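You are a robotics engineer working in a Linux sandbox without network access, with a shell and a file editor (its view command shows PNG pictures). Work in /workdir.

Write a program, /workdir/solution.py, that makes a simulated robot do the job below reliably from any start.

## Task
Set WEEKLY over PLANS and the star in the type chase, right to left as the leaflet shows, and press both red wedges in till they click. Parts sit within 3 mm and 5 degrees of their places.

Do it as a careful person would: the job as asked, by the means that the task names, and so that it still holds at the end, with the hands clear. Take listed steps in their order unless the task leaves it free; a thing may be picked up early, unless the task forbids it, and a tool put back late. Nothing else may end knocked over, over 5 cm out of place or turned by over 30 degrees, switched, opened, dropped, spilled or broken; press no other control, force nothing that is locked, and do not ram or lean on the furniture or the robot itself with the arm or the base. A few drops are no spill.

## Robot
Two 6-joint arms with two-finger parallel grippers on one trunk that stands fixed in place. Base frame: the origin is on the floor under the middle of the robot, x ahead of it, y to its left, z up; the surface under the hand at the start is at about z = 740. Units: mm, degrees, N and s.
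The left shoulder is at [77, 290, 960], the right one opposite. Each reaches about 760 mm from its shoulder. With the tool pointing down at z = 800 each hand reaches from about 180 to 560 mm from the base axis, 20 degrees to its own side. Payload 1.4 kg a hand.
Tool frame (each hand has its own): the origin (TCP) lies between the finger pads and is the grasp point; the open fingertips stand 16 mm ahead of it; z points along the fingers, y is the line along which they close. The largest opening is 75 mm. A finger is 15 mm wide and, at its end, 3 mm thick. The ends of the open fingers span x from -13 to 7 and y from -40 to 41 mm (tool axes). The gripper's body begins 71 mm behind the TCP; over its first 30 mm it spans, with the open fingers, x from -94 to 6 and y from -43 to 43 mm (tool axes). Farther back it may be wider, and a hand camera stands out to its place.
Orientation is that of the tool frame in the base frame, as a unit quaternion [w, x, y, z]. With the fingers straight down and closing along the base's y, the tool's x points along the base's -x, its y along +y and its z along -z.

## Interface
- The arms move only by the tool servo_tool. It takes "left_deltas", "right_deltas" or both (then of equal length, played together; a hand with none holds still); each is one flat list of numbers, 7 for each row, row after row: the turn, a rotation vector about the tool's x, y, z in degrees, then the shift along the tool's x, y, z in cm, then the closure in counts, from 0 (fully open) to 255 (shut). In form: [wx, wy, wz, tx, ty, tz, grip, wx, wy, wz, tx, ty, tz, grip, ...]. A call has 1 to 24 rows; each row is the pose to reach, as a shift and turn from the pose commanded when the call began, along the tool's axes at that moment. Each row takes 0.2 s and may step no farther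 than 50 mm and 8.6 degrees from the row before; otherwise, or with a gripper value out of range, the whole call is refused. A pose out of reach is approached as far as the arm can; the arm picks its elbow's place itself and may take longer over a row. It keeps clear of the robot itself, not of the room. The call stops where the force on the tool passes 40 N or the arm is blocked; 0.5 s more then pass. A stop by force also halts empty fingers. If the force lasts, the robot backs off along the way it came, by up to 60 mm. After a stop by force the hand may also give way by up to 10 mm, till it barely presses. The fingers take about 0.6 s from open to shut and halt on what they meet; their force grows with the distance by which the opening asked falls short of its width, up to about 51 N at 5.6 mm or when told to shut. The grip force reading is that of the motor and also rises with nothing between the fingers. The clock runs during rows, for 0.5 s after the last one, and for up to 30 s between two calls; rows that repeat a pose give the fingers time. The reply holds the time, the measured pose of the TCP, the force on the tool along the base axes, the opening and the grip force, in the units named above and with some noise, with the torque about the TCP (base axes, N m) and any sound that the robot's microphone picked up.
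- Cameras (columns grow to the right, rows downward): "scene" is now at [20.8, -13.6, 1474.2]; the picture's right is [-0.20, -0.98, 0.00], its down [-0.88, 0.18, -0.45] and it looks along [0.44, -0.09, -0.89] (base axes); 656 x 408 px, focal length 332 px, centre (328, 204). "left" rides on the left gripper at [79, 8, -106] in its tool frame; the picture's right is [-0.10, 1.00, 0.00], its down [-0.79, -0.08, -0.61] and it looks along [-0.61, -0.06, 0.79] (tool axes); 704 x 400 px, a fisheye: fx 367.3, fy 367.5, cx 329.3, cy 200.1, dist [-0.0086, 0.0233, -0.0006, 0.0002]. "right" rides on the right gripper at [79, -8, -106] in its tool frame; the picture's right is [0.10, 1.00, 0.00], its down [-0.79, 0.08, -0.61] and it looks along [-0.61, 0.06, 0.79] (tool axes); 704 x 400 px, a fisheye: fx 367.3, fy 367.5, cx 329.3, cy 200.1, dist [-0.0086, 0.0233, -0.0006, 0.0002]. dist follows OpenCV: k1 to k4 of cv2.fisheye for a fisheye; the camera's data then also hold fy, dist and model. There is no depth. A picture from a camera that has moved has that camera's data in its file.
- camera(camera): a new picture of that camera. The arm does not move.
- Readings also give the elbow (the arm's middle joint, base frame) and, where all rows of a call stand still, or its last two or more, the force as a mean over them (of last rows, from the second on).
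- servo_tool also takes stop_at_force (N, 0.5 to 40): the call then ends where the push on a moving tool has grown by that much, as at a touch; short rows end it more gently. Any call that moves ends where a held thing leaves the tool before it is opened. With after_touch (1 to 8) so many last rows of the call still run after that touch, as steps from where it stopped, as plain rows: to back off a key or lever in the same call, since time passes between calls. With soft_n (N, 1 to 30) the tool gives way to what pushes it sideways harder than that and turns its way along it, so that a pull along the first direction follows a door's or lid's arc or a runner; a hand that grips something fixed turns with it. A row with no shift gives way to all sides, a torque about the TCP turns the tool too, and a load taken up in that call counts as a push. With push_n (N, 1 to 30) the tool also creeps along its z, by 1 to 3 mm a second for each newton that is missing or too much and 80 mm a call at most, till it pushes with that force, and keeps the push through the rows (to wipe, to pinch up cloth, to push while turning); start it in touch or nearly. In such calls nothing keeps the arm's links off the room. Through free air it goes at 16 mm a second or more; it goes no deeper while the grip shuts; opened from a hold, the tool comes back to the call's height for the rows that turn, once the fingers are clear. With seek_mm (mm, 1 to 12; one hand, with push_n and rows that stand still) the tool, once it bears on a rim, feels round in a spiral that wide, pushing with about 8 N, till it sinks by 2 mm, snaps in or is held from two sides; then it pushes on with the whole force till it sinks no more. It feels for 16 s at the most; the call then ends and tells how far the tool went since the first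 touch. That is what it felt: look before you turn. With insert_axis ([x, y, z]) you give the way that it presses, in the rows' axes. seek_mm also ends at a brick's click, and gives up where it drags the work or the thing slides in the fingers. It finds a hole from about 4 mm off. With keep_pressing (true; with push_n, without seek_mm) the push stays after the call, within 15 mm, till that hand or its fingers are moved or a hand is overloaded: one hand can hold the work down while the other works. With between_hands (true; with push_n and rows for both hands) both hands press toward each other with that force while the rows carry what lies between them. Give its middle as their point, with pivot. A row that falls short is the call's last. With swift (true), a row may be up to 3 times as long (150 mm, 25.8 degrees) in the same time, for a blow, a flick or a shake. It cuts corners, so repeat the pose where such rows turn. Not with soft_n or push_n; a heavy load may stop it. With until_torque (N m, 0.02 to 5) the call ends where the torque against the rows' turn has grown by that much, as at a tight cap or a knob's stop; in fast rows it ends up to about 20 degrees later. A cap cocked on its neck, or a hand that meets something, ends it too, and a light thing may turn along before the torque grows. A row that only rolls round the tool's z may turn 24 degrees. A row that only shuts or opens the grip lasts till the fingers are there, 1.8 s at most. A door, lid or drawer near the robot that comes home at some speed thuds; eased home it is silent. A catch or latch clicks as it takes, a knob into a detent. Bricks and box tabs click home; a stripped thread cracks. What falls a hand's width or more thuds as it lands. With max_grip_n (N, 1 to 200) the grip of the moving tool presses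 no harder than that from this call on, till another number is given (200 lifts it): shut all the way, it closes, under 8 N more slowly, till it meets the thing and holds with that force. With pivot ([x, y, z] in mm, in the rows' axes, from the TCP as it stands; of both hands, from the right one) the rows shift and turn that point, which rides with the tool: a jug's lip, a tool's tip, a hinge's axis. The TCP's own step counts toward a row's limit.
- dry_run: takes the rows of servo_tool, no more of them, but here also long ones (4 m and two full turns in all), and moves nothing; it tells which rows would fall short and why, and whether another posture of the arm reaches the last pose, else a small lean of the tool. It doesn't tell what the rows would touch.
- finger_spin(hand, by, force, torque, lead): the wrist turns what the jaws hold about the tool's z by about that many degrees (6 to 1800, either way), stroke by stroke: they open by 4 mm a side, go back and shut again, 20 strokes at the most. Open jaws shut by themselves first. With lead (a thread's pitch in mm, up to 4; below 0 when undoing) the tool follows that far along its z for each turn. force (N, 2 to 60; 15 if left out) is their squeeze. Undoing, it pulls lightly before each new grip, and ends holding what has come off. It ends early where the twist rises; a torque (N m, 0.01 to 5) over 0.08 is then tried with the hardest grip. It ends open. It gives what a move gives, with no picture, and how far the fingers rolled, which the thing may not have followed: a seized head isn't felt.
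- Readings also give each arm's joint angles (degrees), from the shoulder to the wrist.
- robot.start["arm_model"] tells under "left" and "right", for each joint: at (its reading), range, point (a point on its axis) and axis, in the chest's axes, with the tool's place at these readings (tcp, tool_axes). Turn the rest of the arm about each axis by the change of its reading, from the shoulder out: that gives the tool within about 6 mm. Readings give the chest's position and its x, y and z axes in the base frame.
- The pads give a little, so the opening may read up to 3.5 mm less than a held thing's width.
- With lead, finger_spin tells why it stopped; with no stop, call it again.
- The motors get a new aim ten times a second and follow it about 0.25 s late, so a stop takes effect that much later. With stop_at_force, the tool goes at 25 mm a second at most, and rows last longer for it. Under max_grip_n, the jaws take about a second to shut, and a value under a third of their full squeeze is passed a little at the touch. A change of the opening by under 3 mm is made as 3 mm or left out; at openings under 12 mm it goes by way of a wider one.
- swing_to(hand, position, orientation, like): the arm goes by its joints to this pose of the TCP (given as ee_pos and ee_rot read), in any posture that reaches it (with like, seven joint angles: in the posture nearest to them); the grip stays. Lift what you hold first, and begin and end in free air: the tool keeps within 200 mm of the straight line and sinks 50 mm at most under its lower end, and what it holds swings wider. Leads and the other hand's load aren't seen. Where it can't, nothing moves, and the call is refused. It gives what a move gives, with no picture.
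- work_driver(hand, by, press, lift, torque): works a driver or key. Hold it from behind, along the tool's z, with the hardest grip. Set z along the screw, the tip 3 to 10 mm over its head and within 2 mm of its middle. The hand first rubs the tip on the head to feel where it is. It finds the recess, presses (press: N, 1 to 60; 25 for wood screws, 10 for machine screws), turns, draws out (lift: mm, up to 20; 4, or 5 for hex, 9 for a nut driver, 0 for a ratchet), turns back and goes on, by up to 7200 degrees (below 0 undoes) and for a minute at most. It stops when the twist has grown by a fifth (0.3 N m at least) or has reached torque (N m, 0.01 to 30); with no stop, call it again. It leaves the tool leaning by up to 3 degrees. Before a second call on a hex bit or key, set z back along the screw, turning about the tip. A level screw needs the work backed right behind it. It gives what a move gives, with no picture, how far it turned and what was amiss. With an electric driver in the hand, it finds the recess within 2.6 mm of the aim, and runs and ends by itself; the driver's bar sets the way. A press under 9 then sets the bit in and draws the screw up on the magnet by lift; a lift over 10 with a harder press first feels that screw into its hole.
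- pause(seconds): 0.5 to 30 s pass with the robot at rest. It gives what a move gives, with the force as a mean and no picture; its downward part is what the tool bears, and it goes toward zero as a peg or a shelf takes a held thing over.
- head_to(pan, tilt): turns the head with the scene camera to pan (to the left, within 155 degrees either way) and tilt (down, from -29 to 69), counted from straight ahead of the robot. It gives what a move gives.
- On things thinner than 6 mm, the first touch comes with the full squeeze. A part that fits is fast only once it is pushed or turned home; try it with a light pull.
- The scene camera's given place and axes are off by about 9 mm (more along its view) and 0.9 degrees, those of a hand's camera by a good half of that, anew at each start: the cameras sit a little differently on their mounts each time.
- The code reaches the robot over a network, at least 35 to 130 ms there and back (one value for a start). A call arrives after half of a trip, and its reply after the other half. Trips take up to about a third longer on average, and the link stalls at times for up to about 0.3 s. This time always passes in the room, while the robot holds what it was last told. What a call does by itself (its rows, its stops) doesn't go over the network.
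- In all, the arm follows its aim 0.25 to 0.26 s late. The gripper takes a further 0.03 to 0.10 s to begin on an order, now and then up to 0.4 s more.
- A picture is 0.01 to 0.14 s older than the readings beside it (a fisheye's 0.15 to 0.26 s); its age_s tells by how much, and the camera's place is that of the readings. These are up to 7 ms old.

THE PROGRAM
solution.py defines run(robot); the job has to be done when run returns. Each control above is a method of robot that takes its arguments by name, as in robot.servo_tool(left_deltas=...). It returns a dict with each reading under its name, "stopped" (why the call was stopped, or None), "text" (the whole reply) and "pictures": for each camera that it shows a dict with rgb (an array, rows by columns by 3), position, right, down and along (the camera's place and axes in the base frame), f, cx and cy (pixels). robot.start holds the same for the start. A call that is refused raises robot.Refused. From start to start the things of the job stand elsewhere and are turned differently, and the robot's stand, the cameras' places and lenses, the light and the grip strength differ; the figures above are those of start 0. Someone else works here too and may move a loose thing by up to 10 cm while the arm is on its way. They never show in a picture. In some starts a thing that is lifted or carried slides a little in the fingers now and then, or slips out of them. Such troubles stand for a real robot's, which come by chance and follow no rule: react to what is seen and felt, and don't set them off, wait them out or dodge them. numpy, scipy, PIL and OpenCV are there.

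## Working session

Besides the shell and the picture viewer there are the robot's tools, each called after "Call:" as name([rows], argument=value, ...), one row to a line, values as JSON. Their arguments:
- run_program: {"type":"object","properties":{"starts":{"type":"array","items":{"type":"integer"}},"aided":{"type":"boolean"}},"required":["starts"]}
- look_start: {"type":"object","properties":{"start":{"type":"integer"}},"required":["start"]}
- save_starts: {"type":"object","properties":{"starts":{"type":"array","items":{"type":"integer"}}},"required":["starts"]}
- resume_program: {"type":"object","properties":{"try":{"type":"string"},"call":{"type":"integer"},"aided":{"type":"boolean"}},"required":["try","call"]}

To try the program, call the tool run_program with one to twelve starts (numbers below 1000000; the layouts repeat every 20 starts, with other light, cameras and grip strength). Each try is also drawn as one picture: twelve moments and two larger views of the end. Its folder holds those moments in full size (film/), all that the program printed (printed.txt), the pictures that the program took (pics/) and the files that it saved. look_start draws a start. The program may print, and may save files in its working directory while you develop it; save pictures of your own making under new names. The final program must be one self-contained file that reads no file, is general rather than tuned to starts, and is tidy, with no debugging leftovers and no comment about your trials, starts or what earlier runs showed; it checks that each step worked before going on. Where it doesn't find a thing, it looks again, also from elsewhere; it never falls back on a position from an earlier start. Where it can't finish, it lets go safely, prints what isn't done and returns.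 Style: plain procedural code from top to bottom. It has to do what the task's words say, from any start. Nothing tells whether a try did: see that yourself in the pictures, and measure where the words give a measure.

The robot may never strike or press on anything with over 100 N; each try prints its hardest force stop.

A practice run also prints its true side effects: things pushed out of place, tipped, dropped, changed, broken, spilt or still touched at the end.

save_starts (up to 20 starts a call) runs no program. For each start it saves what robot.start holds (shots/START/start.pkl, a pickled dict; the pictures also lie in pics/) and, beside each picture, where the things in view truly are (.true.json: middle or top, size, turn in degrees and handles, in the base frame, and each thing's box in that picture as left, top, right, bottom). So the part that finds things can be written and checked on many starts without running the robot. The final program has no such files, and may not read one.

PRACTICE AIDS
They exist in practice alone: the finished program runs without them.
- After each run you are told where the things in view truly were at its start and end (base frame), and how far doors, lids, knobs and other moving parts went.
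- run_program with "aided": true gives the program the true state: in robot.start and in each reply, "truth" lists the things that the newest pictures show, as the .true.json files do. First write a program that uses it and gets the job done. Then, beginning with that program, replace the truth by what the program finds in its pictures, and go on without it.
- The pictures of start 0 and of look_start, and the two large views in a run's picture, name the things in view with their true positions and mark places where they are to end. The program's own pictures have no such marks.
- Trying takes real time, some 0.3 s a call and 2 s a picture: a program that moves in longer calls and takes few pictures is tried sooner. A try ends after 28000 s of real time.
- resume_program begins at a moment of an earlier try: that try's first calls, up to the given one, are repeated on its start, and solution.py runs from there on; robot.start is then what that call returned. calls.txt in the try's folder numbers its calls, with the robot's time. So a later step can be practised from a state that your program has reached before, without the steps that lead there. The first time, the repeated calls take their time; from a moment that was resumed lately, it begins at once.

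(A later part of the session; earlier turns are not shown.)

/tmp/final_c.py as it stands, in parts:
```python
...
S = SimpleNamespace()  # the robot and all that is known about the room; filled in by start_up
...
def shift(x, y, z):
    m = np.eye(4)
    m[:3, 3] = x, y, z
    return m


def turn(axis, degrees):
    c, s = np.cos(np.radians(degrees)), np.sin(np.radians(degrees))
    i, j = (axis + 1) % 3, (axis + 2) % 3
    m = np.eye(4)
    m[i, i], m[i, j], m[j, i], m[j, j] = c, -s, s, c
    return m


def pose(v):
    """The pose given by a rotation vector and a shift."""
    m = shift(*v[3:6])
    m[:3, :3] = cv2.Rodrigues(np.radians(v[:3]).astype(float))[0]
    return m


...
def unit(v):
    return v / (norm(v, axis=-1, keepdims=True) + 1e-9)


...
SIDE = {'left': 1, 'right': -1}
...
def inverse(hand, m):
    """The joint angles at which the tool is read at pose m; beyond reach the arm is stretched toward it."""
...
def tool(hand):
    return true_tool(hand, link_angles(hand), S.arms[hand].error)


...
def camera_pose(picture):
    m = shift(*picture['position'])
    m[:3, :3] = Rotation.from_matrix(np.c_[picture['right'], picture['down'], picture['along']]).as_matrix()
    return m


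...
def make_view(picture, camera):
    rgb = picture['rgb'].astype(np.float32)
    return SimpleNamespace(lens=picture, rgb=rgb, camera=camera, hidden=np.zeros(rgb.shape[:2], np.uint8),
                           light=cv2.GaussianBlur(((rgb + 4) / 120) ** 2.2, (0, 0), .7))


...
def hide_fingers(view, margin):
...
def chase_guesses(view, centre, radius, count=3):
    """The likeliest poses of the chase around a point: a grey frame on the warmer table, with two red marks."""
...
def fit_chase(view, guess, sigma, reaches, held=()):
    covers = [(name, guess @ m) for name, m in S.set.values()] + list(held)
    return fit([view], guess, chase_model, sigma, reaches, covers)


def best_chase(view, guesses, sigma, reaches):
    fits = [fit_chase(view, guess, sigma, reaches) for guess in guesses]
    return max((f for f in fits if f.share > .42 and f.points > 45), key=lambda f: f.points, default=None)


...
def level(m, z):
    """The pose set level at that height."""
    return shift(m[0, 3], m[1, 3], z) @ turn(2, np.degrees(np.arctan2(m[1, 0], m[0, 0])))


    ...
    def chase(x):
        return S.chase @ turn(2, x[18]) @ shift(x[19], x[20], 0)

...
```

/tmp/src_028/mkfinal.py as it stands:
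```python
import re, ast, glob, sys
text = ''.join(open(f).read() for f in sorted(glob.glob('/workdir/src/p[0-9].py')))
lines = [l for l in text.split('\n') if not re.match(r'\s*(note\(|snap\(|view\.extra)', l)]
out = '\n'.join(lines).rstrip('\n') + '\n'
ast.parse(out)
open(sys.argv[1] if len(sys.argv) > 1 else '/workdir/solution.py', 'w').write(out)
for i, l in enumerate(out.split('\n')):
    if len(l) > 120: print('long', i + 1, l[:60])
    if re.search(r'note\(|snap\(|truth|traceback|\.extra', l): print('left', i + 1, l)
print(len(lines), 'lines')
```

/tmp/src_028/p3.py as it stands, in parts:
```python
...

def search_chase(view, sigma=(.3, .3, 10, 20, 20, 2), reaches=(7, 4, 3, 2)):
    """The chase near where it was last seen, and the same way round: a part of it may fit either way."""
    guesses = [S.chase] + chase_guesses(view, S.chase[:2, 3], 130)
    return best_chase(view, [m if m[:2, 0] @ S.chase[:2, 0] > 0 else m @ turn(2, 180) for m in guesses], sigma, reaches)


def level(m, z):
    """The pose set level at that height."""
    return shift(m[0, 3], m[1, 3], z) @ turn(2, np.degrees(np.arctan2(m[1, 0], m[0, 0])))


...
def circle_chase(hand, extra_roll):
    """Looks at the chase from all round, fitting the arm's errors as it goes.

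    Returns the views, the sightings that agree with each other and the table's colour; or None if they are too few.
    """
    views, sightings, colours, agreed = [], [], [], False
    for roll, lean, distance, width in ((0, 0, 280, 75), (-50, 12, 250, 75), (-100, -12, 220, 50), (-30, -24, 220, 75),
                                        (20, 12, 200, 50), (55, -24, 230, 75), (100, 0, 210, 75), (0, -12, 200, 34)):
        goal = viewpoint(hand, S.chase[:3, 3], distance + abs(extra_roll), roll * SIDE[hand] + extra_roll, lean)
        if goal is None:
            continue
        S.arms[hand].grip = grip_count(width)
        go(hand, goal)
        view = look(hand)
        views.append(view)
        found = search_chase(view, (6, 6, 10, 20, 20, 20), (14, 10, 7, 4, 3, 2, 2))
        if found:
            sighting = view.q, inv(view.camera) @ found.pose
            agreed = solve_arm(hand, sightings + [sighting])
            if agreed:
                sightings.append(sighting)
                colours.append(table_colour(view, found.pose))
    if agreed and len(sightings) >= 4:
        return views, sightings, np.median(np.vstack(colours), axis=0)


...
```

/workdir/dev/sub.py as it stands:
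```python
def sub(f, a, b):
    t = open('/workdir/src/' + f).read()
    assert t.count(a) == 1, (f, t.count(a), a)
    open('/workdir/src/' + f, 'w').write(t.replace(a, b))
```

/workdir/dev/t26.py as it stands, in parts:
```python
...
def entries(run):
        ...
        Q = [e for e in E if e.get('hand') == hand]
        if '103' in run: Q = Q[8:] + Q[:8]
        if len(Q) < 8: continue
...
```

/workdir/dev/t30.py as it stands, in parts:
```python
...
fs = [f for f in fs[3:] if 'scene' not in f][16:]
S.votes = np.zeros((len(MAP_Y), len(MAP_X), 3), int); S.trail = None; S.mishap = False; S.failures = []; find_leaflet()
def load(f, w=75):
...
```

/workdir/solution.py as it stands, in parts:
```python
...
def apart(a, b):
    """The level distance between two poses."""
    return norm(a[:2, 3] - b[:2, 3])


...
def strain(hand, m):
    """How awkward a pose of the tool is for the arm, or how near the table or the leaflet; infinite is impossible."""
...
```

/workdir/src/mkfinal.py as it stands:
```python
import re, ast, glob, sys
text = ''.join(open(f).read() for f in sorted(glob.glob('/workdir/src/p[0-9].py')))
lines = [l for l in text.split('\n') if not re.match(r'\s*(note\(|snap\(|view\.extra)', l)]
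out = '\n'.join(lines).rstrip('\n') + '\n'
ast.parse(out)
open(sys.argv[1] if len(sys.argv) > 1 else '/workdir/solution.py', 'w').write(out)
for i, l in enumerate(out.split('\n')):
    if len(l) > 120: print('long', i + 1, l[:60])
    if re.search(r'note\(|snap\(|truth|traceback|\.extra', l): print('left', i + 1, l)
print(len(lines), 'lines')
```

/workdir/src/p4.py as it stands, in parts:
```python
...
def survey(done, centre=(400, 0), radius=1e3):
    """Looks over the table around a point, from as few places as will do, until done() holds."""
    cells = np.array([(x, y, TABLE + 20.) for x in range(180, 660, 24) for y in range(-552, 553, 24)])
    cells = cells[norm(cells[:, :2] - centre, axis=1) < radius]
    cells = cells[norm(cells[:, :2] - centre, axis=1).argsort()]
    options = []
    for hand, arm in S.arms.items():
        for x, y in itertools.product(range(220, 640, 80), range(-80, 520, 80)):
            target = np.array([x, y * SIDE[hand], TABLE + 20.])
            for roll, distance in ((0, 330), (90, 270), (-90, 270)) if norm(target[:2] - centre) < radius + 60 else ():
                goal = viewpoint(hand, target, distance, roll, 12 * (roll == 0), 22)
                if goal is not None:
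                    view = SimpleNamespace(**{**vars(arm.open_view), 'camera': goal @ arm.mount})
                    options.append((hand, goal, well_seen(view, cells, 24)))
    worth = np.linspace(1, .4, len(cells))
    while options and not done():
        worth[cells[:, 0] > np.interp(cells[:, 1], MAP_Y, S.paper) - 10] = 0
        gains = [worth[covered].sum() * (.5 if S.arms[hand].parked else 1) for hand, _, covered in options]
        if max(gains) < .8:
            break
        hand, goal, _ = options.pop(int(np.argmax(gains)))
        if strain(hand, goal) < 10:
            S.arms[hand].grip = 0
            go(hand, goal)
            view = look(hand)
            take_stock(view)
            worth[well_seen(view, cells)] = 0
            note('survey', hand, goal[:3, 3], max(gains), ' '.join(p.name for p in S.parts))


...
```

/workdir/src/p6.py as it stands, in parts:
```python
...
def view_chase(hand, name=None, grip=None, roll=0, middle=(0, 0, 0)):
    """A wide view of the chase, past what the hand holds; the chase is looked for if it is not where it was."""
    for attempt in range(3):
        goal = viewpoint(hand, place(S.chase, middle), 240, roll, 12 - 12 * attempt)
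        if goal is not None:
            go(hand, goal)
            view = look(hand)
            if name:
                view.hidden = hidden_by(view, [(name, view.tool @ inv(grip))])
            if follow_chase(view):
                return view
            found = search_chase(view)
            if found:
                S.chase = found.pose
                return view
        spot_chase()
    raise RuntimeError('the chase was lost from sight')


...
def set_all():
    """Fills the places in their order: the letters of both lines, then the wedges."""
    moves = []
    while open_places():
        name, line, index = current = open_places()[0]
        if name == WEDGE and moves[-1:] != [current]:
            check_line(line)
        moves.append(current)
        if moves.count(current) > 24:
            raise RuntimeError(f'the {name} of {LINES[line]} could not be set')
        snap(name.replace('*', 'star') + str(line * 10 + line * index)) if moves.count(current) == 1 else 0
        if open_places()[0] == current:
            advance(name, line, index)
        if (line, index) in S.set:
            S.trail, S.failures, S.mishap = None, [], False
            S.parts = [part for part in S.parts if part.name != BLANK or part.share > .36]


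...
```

View /workdir/v/a.png

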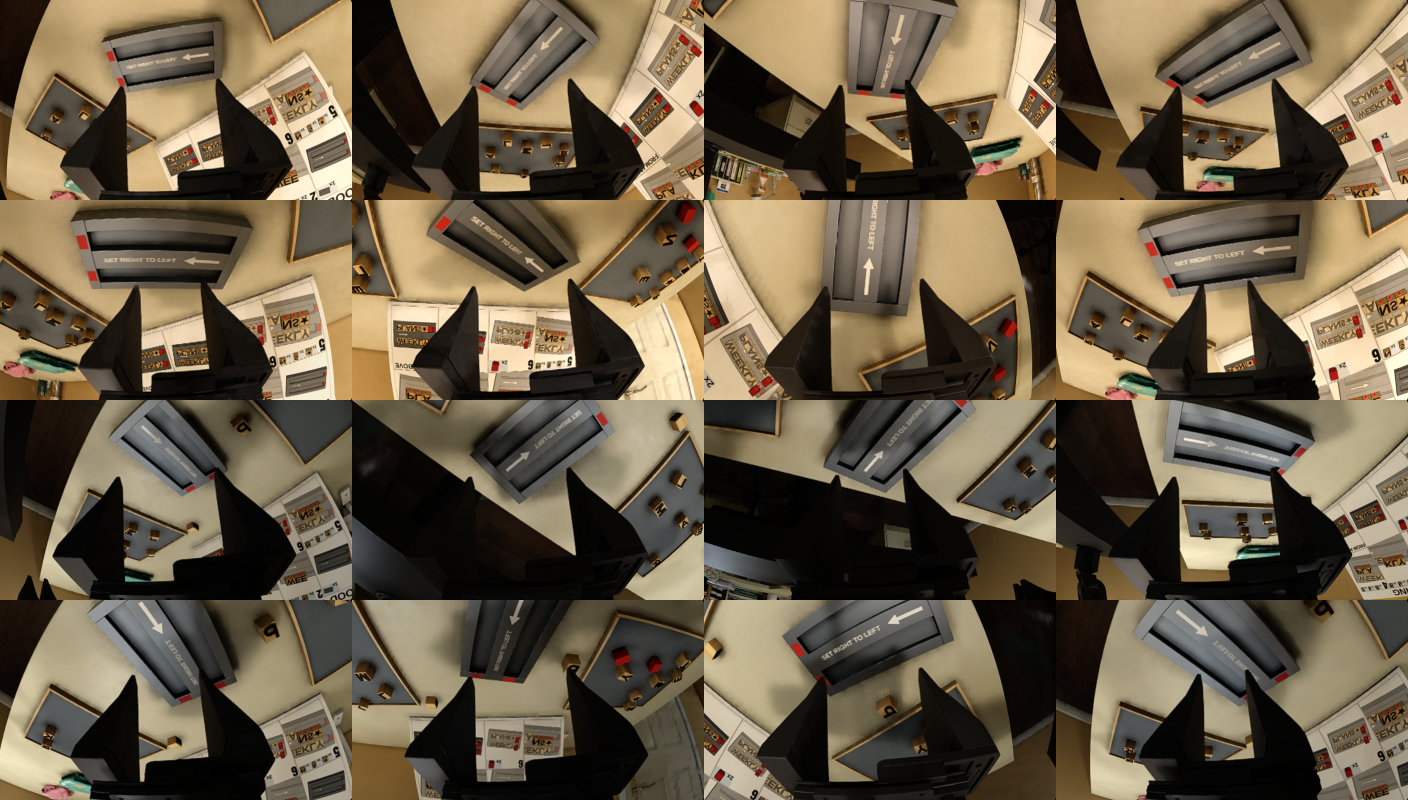

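```bash
cd /workdir; grep -n "^def fit\b\|^def fit(" -A62 src/p2.py; grep -n "def chase_guesses" -A40 src/p2.py; grep -n "def look(" -A22 src/p2.py; grep -n "def true_tool" -A14 src/p1.py;  grep -n "^def tool" -A6 src/p1.py
```

```text
263:def fit(views, guess, model, sigma, reaches=(5, 3, 2, 2), covers=()):
264-    """Moves a model from its guessed pose onto the edges in the views; sigma is how far off the guess may be.
265-
266-    The result holds the pose, the share of the visible model that lies on edges, how many points do, and the
267-    support: the share that is near edges among the points that tell of x, or of y if that is less.
268-    """
269-    v, prior = np.zeros(6), np.diag(1 / np.square(np.array(sigma, float)))
270-    hidden = [hidden_by(view, covers) for view in views]
271-    for reach in reaches:
272-        m, parts = guess @ pose(v), []
273-        for view, mask in zip(views, hidden):
274-            rows = model(view, (inv(m) @ view.camera)[:3, 3])
275-            pixels, normal, found, weight, seen = find_edges(view, m, rows, reach, mask)
276-            rates = [((project(view, place(guess @ pose(v + .05 * e), rows[:, :3])) - pixels) * normal).sum(1) / .05
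277-                     for e in np.eye(6)]
278-            parts.append((np.stack(rates, 1), found, weight, seen))
279-        rates, found, weight, seen = (np.concatenate(column) for column in zip(*parts))
280-        change = np.zeros(6)
281-        for k in range(8):
282-            trust = weight / (1 + ((found - rates @ change) / max(.6, reach * .6 * .7 ** k)) ** 2) ** 2
283-            weighted = rates.T * trust * 2
284-            change = np.linalg.solve(weighted @ rates + prior, weighted @ found - prior @ v)
285-        v = v + change
286-    telling = rates[:, 3:5] ** 2 / (rates[:, 3:5] ** 2 + 1e-9).sum(1, keepdims=True)
287-    support = (weight * (abs(found - rates @ change) < 1.2)) @ telling / (seen @ telling + 4)
288-    return SimpleNamespace(pose=guess @ pose(v), share=trust.sum() / max(seen.sum(), 1), points=trust.sum(),
289-                           support=support.min())
290-
291-
292-# ---------------------------------------------------------------- finding the chase
293-
294-def drawn(polygons, frame, half, scale):
295-    """A square picture of level polygons, given in the frame, in the layout that flatten has."""
296-    size = 2 * round(half * scale) + 1
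297-    image = np.zeros((size * 4, size * 4), np.uint8)
298-    loops = [place(frame, np.c_[p, np.zeros(len(p))])[:, :2] * scale * 4 + size * 2 - .5 for p in polygons]
299-    cv2.fillPoly(image, [np.round(p * 16).astype(np.int32) for p in loops], 255, shift=4)
300-    return cv2.resize(image, (size, size), interpolation=cv2.INTER_AREA).astype(np.float32) / 255
301-
302-
303-def colour_ratios(rgb):
304-    """How warm (red over blue) and how red (red over green) the pixels are, as logarithms."""
305-    level = np.log(rgb + 6)
306-    return level[..., 0] - level[..., 2], level[..., 0] - level[..., 1]
307-
308-
309-def chase_guesses(view, centre, radius, count=3):
310-    """The likeliest poses of the chase around a point: a grey frame on the warmer table, with two red marks."""
311-    scale, half = .25, 116
312-    frame = shift(centre[0], centre[1], TABLE + CHASE_HEIGHT)
313-    rgb, seen = flatten(view, frame, radius + half, radius + half, 2 * scale)
314-    warm, red = colour_ratios(cv2.GaussianBlur(rgb, (0, 0), 1)[::2, ::2])
315-    seen, grey = seen[::2, ::2], warm + .3 * np.log(rgb[::2, ::2].mean(2) + 6)
316-    if seen.sum() < 500:
317-        return []
318-    low, high = np.percentile(grey[seen], [8, 75])
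319-    grey = (np.clip((high + low - 2 * grey) / (high - low + .01), -1, 1) * seen).astype(np.float32)
320-    red = (np.clip((red - np.median(red[seen]) - .2) / .4, 0, 1) * seen).astype(np.float32)
321-    outline, found = rectangle(0, 0, *CHASE_HALF), []
322-    channels = [rectangle(0, line * CHANNEL_MIDDLE, CHANNEL_END, CHANNEL_HALF) for line in LINES]
323-    for yaw in range(0, 360, 5):
324-        m = turn(2, yaw)
325-        body, marks = drawn([outline] + channels + MARKS, m, half, scale), drawn(MARKS, m, half, scale)
309:def chase_guesses(view, centre, radius, count=3):
310-    """The likeliest poses of the chase around a point: a grey frame on the warmer table, with two red marks."""
311-    scale, half = .25, 116
312-    frame = shift(centre[0], centre[1], TABLE + CHASE_HEIGHT)
313-    rgb, seen = flatten(view, frame, radius + half, radius + half, 2 * scale)
314-    warm, red = colour_ratios(cv2.GaussianBlur(rgb, (0, 0), 1)[::2, ::2])
315-    seen, grey = seen[::2, ::2], warm + .3 * np.log(rgb[::2, ::2].mean(2) + 6)
316-    if seen.sum() < 500:
317-        return []
318-    low, high = np.percentile(grey[seen], [8, 75])
319-    grey = (np.clip((high + low - 2 * grey) / (high - low + .01), -1, 1) * seen).astype(np.float32)
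320-    red = (np.clip((red - np.median(red[seen]) - .2) / .4, 0, 1) * seen).astype(np.float32)
321-    outline, found = rectangle(0, 0, *CHASE_HALF), []
322-    channels = [rectangle(0, line * CHANNEL_MIDDLE, CHANNEL_END, CHANNEL_HALF) for line in LINES]
323-    for yaw in range(0, 360, 5):
324-        m = turn(2, yaw)
325-        body, marks = drawn([outline] + channels + MARKS, m, half, scale), drawn(MARKS, m, half, scale)
326-        ring = drawn([rectangle(0, 0, 103, 66), rectangle(0, 0, 91, 54)], m, half, scale)
327-        score = (cv2.matchTemplate(grey, body / body.sum() - ring / ring.sum(), cv2.TM_CCORR)
328-                 + cv2.matchTemplate(red, marks / marks.sum(), cv2.TM_CCORR))
329-        _, best, _, at = cv2.minMaxLoc(score)
330-        x, y = (np.array(at) - (score.shape[0] - 1) / 2) / scale
331-        found.append((best, frame @ shift(x, y, 0) @ m))
332-    guesses = []
333-    for _, m in sorted(found, key=lambda f: -f[0]):
334-        if len(guesses) < count and all(apart(m, g) > 25 or m[:2, 0] @ g[:2, 0] < .95 for g in guesses):
335-            guesses.append(m)
336-    return guesses
337-
338-
93:def look(hand):
94-    """A picture from a hand's camera, with the camera's true pose and the fingers marked as hiding things."""
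95-    arm = S.arms[hand]
96-    if not arm.still:
97-        take_readings(S.robot.pause(seconds=.6))
98-        arm.still = True
99-    picture = photograph(hand)
100-    arm.q = inverse(hand, camera_pose(picture) @ inv(arm.given_mount))
101-    view = make_view(picture, tool(hand) @ arm.mount)
102-    view.hand, view.q, view.tool, view.width = hand, link_angles(hand), tool(hand), arm.width
103-    hide_fingers(view, 2 if arm.calibrated else 16)
104-    return view
105-
106-
107-def project(view, points):
108-    """The pixels of points given in the base frame."""
109-    lens = view.lens
110-    x, y, z = np.moveaxis(place(inv(view.camera), points), -1, 0)
111-    if 'dist' in lens:
112-        r = np.hypot(x, y) + 1e-9
113-        angle = np.arctan2(r, z)
114-        scale = angle * np.polyval([*lens['dist'][::-1], 1], angle ** 2) / r
115-    else:
111:def true_tool(hand, q, error):
112-    """Where the tool truly is, given the joints' offsets and the error of the arm's base."""
113-    return base_error(hand, error) @ forward(hand, q + error[:6])
114-
115-
116-def joints_for(hand, m):
117-    """The readings at which the tool is truly at pose m."""
118-    arm = S.arms[hand]
119-    return inverse(hand, arm.base_inverse @ m) - arm.error[:6]
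120-
121-
122-def cramp(hand, q):
123-    """How near a posture is to the joints' ends or the robot's body: 0 is far from them, infinite is too near."""
124-    spare = np.minimum(q - JOINT_LOW, JOINT_HIGH - q)
125-    if spare.min() < 0:
179:def tool(hand):
180-    return true_tool(hand, link_angles(hand), S.arms[hand].error)
181-
182-
183-def send(hand, aims, **options):
184-    """Commands the joint angles one after the other, in as many rows and calls as they need."""
185-    arm = S.arms[hand]
```

```bash
cd /workdir/dev; export OMP_NUM_THREADS=1; cat > t35.py <<'EOF'
import sys, time
args = sys.argv[1:]; sys.argv = ['']
exec(open('t26.py').read())
SIG, RE = (6, 6, 10, 20, 20, 20), (14, 10, 7, 4, 3, 2, 2)
for run in args:
    E, mounts = entries(run)
    S.arms, S.set, S.parts = {}, {}, []
    for h in SIDE: S.arms[h] = SimpleNamespace(error=np.zeros(12), base_inverse=np.eye(4), given_mount=mounts[h], mount=mounts[h], calibrated=False)
    sc = E[0]['lens']
    view = make_view(sc, camera_pose(sc)); found = best_chase(view, [m @ turn(2, y) for m in chase_guesses(view, (400, 0), 260) for y in (0, 180)], (1, 1, 5, 10, 10, 5), (3, 2, 2))
    S.chase = level(found.pose, 760); out = []
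    for hand in SIDE:
        Q = [e for e in E if e.get('hand') == hand][:8]
        for e, w in zip(Q, (75, 75, 50, 75, 50, 75, 75, 34)):
            arm = S.arms[hand]
            arm.q = arm.aim = inverse(hand, camera_pose(e['lens']) @ inv(arm.given_mount))
            view = make_view(e['lens'], tool(hand) @ arm.mount); view.hand, view.q, view.tool, view.width = hand, arm.q, tool(hand), w
            hide_fingers(view, 16)
            G = [m if m[:2, 0] @ S.chase[:2, 0] > 0 else m @ turn(2, 180) for m in chase_guesses(view, S.chase[:2, 3], 130)]
            eye = view.camera[:3, 3]
            def swung(m):
                a, b = unit(S.chase[:3, 3] - eye), unit(m[:3, 3] - eye)
                return shift(*eye) @ pose([*np.degrees(np.cross(a, b)), 0, 0, 0]) @ shift(*-eye) @ S.chase
            F = lambda gs: max((fit_chase(view, g, SIG, RE) for g in gs), key=lambda f: f.points)
            A = F([S.chase] + G); C = F([swung(m) for m in G[:2]])
            D = F([A.pose]); B = F([max([A, C], key=lambda f: f.points).pose @ shift(x, y, 0) for x, y in ((0, 0), (8, 0), (-8, 0), (0, 7), (0, -7))])
            out.append((A.share, C.share, D.share, B.share, A.points, C.points, D.points, B.points))
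    o = np.array(out); top = o[:, 4:].max(1); ok = (o[:, :4] > .42) & (o[:, 4:] > .9 * top[:, None])
    print(run[-12:], len(o), 'A', ok[:, 0].sum(), 'C', ok[:, 1].sum(), 'A|C', (ok[:, 0] | ok[:, 1]).sum(), 'A+refit', (ok[:, 0] | ok[:, 2]).sum(), 'all', ok.any(1).sum(), flush=True)
EOF
time (ls -d ../runs/02[678]_* | xargs -P2 -n4 python3 t35.py 2>&1 | sort)
```

```text
026_start100 16 A 16 C 14 A|C 16 A+refit 16 all 16
026_start101 16 A 15 C 13 A|C 15 A+refit 15 all 15
026_start102 16 A 15 C 14 A|C 15 A+refit 15 all 16
026_start103 8 A 7 C 8 A|C 8 A+refit 7 all 8
026_start104 16 A 15 C 14 A|C 15 A+refit 15 all 16
026_start105 16 A 16 C 16 A|C 16 A+refit 16 all 16
026_start106 16 A 15 C 16 A|C 16 A+refit 15 all 16
026_start107 16 A 16 C 15 A|C 16 A+refit 16 all 16
026_start108 16 A 11 C 15 A|C 15 A+refit 13 all 16
026_start109 16 A 15 C 15 A|C 16 A+refit 15 all 16
027_start110 16 A 15 C 11 A|C 15 A+refit 15 all 16
027_start111 16 A 15 C 16 A|C 16 A+refit 15 all 16
027_start112 16 A 15 C 12 A|C 16 A+refit 16 all 16
027_start113 16 A 16 C 15 A|C 16 A+refit 16 all 16
027_start114 16 A 9 C 10 A|C 13 A+refit 10 all 16
027_start115 16 A 12 C 15 A|C 16 A+refit 12 all 16
027_start116 16 A 16 C 15 A|C 16 A+refit 16 all 16
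027_start117 16 A 15 C 13 A|C 15 A+refit 15 all 16
027_start118 16 A 14 C 12 A|C 15 A+refit 14 all 15
027_start119 16 A 15 C 16 A|C 16 A+refit 15 all 16
027_start123 16 A 12 C 12 A|C 13 A+refit 14 all 14
027_start143 16 A 10 C 9 A|C 11 A+refit 12 all 13
028_start200 16 A 15 C 15 A|C 16 A+refit 15 all 16
028_start201 16 A 15 C 15 A|C 16 A+refit 15 all 16
028_start202 16 A 15 C 14 A|C 15 A+refit 15 all 16
028_start203 16 A 12 C 12 A|C 14 A+refit 14 all 16
028_start204 16 A 16 C 15 A|C 16 A+refit 16 all 16
028_start205 16 A 15 C 16 A|C 16 A+refit 15 all 16
028_start206 16 A 16 C 16 A|C 16 A+refit 16 all 16
028_start207 16 A 11 C 15 A|C 15 A+refit 11 all 15
028_start208 16 A 11 C 13 A|C 13 A+refit 12 all 15
028_start209 16 A 14 C 12 A|C 14 A+refit 14 all 16
real	1m50.444s
user	3m34.617s
sys	0m0.850s
```

```bash
cd /workdir/dev; export OMP_NUM_THREADS=1; grep -n "search_chase" ../src/p*.py; python3 - <<'EOF'
from sub import sub
t = open('/workdir/src/p3.py').read()
a = t[t.index('def search_chase('):t.index('def level(m, z)')]
sub('p3.py', a, '''def guesses_nearby(view):
    """Poses of the chase near where it was last seen, and the same way round: a part of it may fit either way."""
    guesses = [S.chase] + chase_guesses(view, S.chase[:2, 3], 130)
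    return [m if m[:2, 0] @ S.chase[:2, 0] > 0 else m @ turn(2, 180) for m in guesses]


def sight_chase(view):
    """The chase as it appears to a camera that may be turned by some degrees from how it is thought to be."""
    eye, guesses, sigma = view.camera[:3, 3], guesses_nearby(view), (6, 6, 10, 20, 20, 20)
    swings = [np.degrees(np.cross(unit(S.chase[:3, 3] - eye), unit(m[:3, 3] - eye))) for m in guesses[1:3]]
    guesses += [pose([*swing, *eye]) @ shift(*-eye) @ S.chase for swing in swings]
    rough = max((fit_chase(view, m, sigma, (14, 10, 7, 4, 3, 2, 2)) for m in guesses), key=lambda f: f.points)
    guesses = [rough.pose @ shift(x, y, 0) for x, y in ((0, 0), (8, 0), (-8, 0), (0, 7), (0, -7))]
    return best_chase(view, guesses, sigma, (10, 7, 4, 3, 2, 2))


''')
sub('p3.py', "found = search_chase(view, (6, 6, 10, 20, 20, 20), (14, 10, 7, 4, 3, 2, 2))", "found = sight_chase(view)")
sub('p6.py', "found = search_chase(view)", "found = best_chase(view, guesses_nearby(view), (.3, .3, 10, 20, 20, 2), (7, 4, 3, 2))")
EOF
grep -n "^def pose" -A8 ../src/p1.py
sed -i "s/if '103' in run: Q = Q\[8:\] + Q\[:8\]/if '103' in run: Q = Q[:8]/" t26.py
time (ls -d ../runs/02[678]_* | xargs -P2 -n4 sh -c 'python3 t26.py "$@" 2>&1 > /tmp/t26_$$.log' _); cat /tmp/t26_*.log | tr -d '\n' | sed 's/\(02[678]_start\)/\n\1/g; s/array//g; s/  */ /g' | sort | cut -c1-230; rm /tmp/t26_*.log
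```

```text
../src/p3.py:61:def search_chase(view, sigma=(.3, .3, 10, 20, 20, 2), reaches=(7, 4, 3, 2)):
../src/p3.py:164:        found = search_chase(view, (6, 6, 10, 20, 20, 20), (14, 10, 7, 4, 3, 2, 2))
../src/p6.py:202:            found = search_chase(view)
36:def pose(v):
37-    """The pose given by a rotation vector and a shift."""
38-    m = shift(*v[3:6])
39-    m[:3, :3] = cv2.Rodrigues(np.radians(v[:3]).astype(float))[0]
40-    return m
41-
42-
43-def twist(m):
44-    """The rotation vector and the shift of a pose."""

026_start100 l | worst 1.9 [(8, ([-3.1, 0.4, -3.9]), ([-9.3, -4.9, 0.1]))] r | worst 1.5 [(8, ([-0.4, 2.2, -6.2]), ([ 3.4, -11.7, 1.1]))]
026_start101 l | worst 1.4 [(8, ([-2.4, -0.9, -2.9]), ([-7.5, -0.4, 1.5]))] r | worst 2.4 [(8, ([ 4. , -0.7, -1.8]), ([21.4, -0.2, -2.7]))] [0. 0.4 1.4 1.4 1.4 1.5 2. 2.2 2.4] [1.7 1.6 1. 0.8 0.8 0.6 2.4 0.9]
026_start102 l | worst 1.7 [(8, ([ 2.5, 1. , -0.9]), ([15.4, -4.5, -0.9]))] r | worst 4.0 [(8, ([-1., -1., 2.]), ([1.3, 3.8, 0.1]))] [0. 0.6 1.8 3. 3.5 3.7 3.9 4. 4. ] [1.2 4. 0.6 0.7 0.6 0.5 1.1 1.4]
026_start103 l | worst 1.3 [(8, ([2. , 0.3, 0.8]), ([13.3, -1.2, -0.7]))]
026_start104 l | worst 2.8 [(8, ([-2.4, -2.4, 0.9]), ([-4.8, 6.6, 4.8]))] [0. 0.9 0.8 1.1 2.8 2.2 2.4 2.2 2.1] [2.8 0.8 0.7 0.6 1.4] r | worst 2.1 [(8, ([-0.6, 2.3, -1.5]), ([ 1.4, -8.5, 2.1]))]
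026_start105 l | worst 1.7 [(8, ([0.6, 1. , 0.7]), ([ 4.2, -3. , -2.4]))] r | worst 1.2 [(8, ([-3.1, -0.4, 3.5]), ([-9.6, 2.9, 2. ]))]
026_start106 l | worst 1.2 [(8, ([-2.9, -1. , 0. ]), ([-11.4, 1.9, 1.5]))] r | worst 1.8 [(8, ([ 0.3, -0.2, -0.6]), ([ 4.5, -0.8, 0.2]))]
026_start107 l | worst 1.3 [(8, ([-0. , -3.2, 0.6]), ([1.1, 8.9, 0.2]))] r | worst 2.0 [(8, ([-0.6, 0. , 0.4]), ([ 2.8, -0.5, 0.5]))]
026_start108 l | worst 2.7 [(8, ([ 1.1, 1.1, -0.6]), ([ 5.4, -4.2, -3.7]))] [0. 0.9 1.2 2. 2. 2. 2.7 2.4 2.4] [1.3 0.9 0.5 2. 1. 0.5 2.7] r | worst 2.0 [(8, ([ 3.7, 0.9, -0.6]), ([19.2, -3.6, -3.2]))]
026_start109 l | worst 1.7 [(8, ([-3. , -0.1, -3.9]), ([-8.7, -3.6, 3.2]))] r | worst 2.2 [(8, ([-1.1, 0.8, 2.6]), ([ 0.1, -1.1, 2.1]))]
027_start110 l | worst 2.3 [(8, ([ 4.2, 0.8, -3.6]), ([22.5, -5.8, -1.2]))] r | worst 1.8 [(8, ([-1.9, -1.7, -1.3]), ([-1. , 3.2, 1.5]))]
027_start111 l | worst 1.6 [(8, ([-1.9, 1.9, -0.2]), ([-2.5, -6.4, 2. ]))] r | worst 2.7 [(8, ([-2. , -1.2, 5.2]), ([-6.5, 6.5, -1.3]))] [0. 0.2 1.7 1.2 1.5 1.7 1.6 2.7 2.7] [1.1 1.1 1.9 1.5 0.7 0.5 0.8 2.7]
027_start112 l | worst 1.6 [(8, ([-1.5, -0.5, 4.5]), ([-5.7, 4. , 1.9]))] r | worst 2.3 [(8, ([ 0.5, -1.1, 4.6]), ([6.8, 5.8, 1.3]))]
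027_start113 l | worst 1.9 [(8, ([-1.6, -2.5, 2.2]), ([-2.5, 8.1, 1.4]))] r | worst 1.9 [(8, ([-2.1, 1.7, 2.6]), ([-3.7, -3.6, 3.1]))]
027_start114 l | worst 2.1 [(8, ([4.1, 1.1, 1.4]), ([18.1, -2.8, 2.2]))] r | worst 1.5 [(8, ([ 2.2, 0.2, -1.1]), ([11.5, -2.3, -2.6]))]
027_start115 l | worst 1.7 [(8, ([ 1.6, -0.6, -0.3]), ([12.9, 0.8, -0.5]))] r | worst 1.8 [(8, ([ 1.8, -0.1, -0.9]), ([11.7, -1.2, -1.8]))]
027_start116 l | worst 2.2 [(8, ([-2.2, -0.2, 0.4]), ([-4.3, 0.2, 3.5]))] r | worst 1.4 [(8, ([-4.6, -0.6, -0.1]), ([-15.3, 0.9, 4.1]))]
027_start117 l | worst 2.9 [(8, ([ 3. , 0.9, -0.8]), ([13.6, -4. , -3.2]))] [0. 0.2 1.3 1.9 2.9 2.6 2.8 2.4 2.7] [0.8 1. 1.8 1.9 2.9] r | worst 1.7 [(8, ([-2.1, -1.1, 0.7]), ([-7.8, 2.9, 3.7]))]
027_start118 l | worst 2.8 [(8, ([ 2.2, -0.9, 1.5]), ([10.6, 2.7, -0.8]))] [0. 0.3 2.1 2. 2.1 2.2 2.5 2.8 2.7] [1.3 2.3 1. 1.3 0.7 0.9 1.1 2.8] r | worst 2.6 [(8, ([ 1.9, -0.1, -0.6]), ([10. , -0.8, -3.2]))] [0. 0.3 1.7 1.3 2. 2.2
027_start119 l | worst 1.6 [(8, ([ 3.9, -0.9, -0.7]), ([19.2, 1.2, -4.1]))] r | worst 1.2 [(8, ([ 0.3, -0.7, 1.5]), ([4.4, 2.3, 0.1]))]
027_start123 l | worst 1.4 [(8, ([1.9, 0.3, 0.9]), ([13.3, -1.1, -0.1]))] r | worst 2.7 [(8, ([ 4.3, -0.3, -3.2]), ([25.3, -2.4, -1.4]))] [0. 1. 2.1 2.7 1.9 2.7 2.5 2.6 2.6] [2.7 0.6 0.5 1.1]
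027_start143 l | worst 1.9 [(8, ([1.9, 0. , 1.4]), ([13.5, 0.1, -0.2]))] r | worst 3.3 [(8, ([ 4.4, -0.4, -3.8]), ([26.4, -2.5, -2.3]))] [0. 0.5 1.6 2.5 2.5 3.2 3.2 3.3 3.3] [3.3 0.7 0.6 0.8 0.9 1.4 1.2 0.9]
028_start200 l | worst 1.4 [(8, ([-3. , 0.4, -3.9]), ([-9.8, -4.9, 3. ]))] r | worst 1.3 [(8, ([-0.5, 2.3, -6.6]), ([ 3. , -12.2, 3.1]))]
028_start201 l | worst 1.6 [(8, ([-2.4, -0.7, -2.3]), ([-7.5, -0.4, 1.9]))] r | worst 2.0 [(8, ([ 3.7, -0.6, -1.9]), ([20.6, -0.5, -1.4]))]
028_start202 l | worst 2.1 [(8, ([ 2.8, 0.9, -0.6]), ([15.5, -3.8, -2.7]))] r | worst 3.4 [(8, ([-1.4, -1.1, 1.6]), ([0.4, 3.6, 1.9]))] [0. 0.6 1. 2. 2.5 2.9 3. 3.3 3.4] [2. 3.4 1.2 0.7 0.7 0.9 1. 1.3]
028_start203 l | worst 1.4 [(8, ([2.1, 0.2, 1. ]), ([13.5, -0.8, -0.8]))] r | worst 3.2 [(8, ([ 4.3, -0.3, -3.7]), ([25.5, -2.6, -1.7]))] [0. 0.5 2.2 2.9 2. 3.2 2.8 2.8 2.9] [3.2 1.1 0.5 0.9 2.2 1.3]
028_start204 l | worst 2.0 [(8, ([-2.3, -2.5, 1.4]), ([-4.6, 7.2, 4. ]))] r | worst 1.9 [(8, ([-0.6, 2.3, -1.1]), ([ 1.6, -8.2, 2.3]))]
028_start205 l | worst 1.7 [(8, ([0.5, 1. , 0.5]), ([ 4.4, -3.3, -1.9]))] r | worst 1.5 [(8, ([-3.4, -0.5, 3.5]), ([-10.2, 3.4, 2.4]))]
028_start206 l | worst 1.3 [(8, ([-3.2, -1. , -0.2]), ([-11.9, 2. , 2.3]))] r | worst 1.2 [(8, ([ 0.5, 0. , -0.4]), ([ 3.5, -1.1, -0.3]))]
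028_start207 l | worst 2.6 [(8, ([ 0.2, -3.2, 0.6]), ([ 1.7, 8.7, -1.9]))] [0. 0.4 1.2 1.7 2.2 2.2 2.5 2.6 2.6] [1.3 2.6 1. 0.7 0.7 0.8 1.2 1. ] r | worst 2.1 [(8, ([-0.5, -0. , 0.5]), ([ 2.4, -0.4, -0.2]))]
028_start208 l | worst 2.4 [(8, ([ 1. , 1.2, -0.7]), ([ 5.2, -4.7, -2.8]))] [0. 0.4 2. 2.4 2.4 2.3 2.4 2.2 2.3] [0.9 2.4 0.9 0.7 0.7 0.8 2.4] r | worst 2.1 [(8, ([ 3.2, 0.9, -0.8]), ([17.7, -4. , -2. ]))]
028_start209 l | worst 1.4 [(8, ([-3.2, 0.1, -3.9]), ([-8.7, -4.1, 3.8]))] r | worst 1.8 [(8, ([-1.2, 0.8, 3.1]), ([ 0.7, -0.7, 1.4]))]
real	2m30.996s
user	4m54.600s
sys	0m0.905s
```

```bash
cd /workdir/dev; export OMP_NUM_THREADS=1; python3 - <<'EOF'
from sub import sub
sub('p4.py', '''    """Looks over the table around a point, from as few places as will do, until done() holds."""''',
 '''    """Looks over the table around a point until done() holds: from as few places as will do, and from new ones."""''')
sub('p4.py', '''        hand, goal, _ = options.pop(int(np.argmax(gains)))
        if strain(hand, goal) < 10:
''', '''        visits = [sum(apart(goal, other) < 25 for other in S.surveyed) for _, goal, _ in options]
        hand, goal, _ = options.pop(int(np.argmax(gains / np.exp2(visits))))
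        if strain(hand, goal) < 10:
            S.surveyed.append(goal)
''')
sub('p3.py', "S.trail, S.failures, S.mishap = None, [], False", "S.trail, S.failures, S.surveyed, S.mishap = None, [], [], False")
sub('p6.py', "S.trail, S.failures, S.mishap = None, [], False", "S.trail, S.failures, S.surveyed, S.mishap = None, [], [], False")
EOF
sed -i 's/S.failures = \[\]; find_leaflet/S.failures = []; S.surveyed = []; find_leaflet/' t30.py
python3 t30.py ../runs/028_start209 2>&1 | tail -8 | cut -c1-250
cd ..; python3 src/mkfinal.py; cp -r src /tmp/src_030; cp solution.py /tmp/final_d.py; python3 -c "import ast;ast.parse(open('solution.py').read())"; awk 'length>120' solution.py | wc -l; grep -n "note(\|snap(\|truth" solution.py | head; python3 - <<'EOF'
import numpy as np
print(int(np.argmax([1.0, 3.0, 2.0] / np.exp2([0, 2, 0]))))
EOF
```

```text
   r | worst 1.8 [(8, array([-1.2,  0.8,  3.1]), array([ 0.7, -0.7,  1.4]))]
[160 180 200 220 240 260 280 300 320 340 360 380]
[ 616.  616.  616.  672. 1000. 1000. 1000. 1000. 1000. 1000. 1000. 1000.]
[616. 616. 616. 672. 740. 740. 740. 740. 740. 740. 740. 740.]
[('*', True, array([   0.4,   -0.2, -145.4,  555.7,  251.9,  756.1]))]
ways 40 [np.float64(0.8), np.float64(0.8), np.float64(0.8), np.float64(1.2)]
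[1.0, 1.0, 1.5, 1.5, 1.7, 2.0]
8.937448097729394
1961 lines
0
2
```

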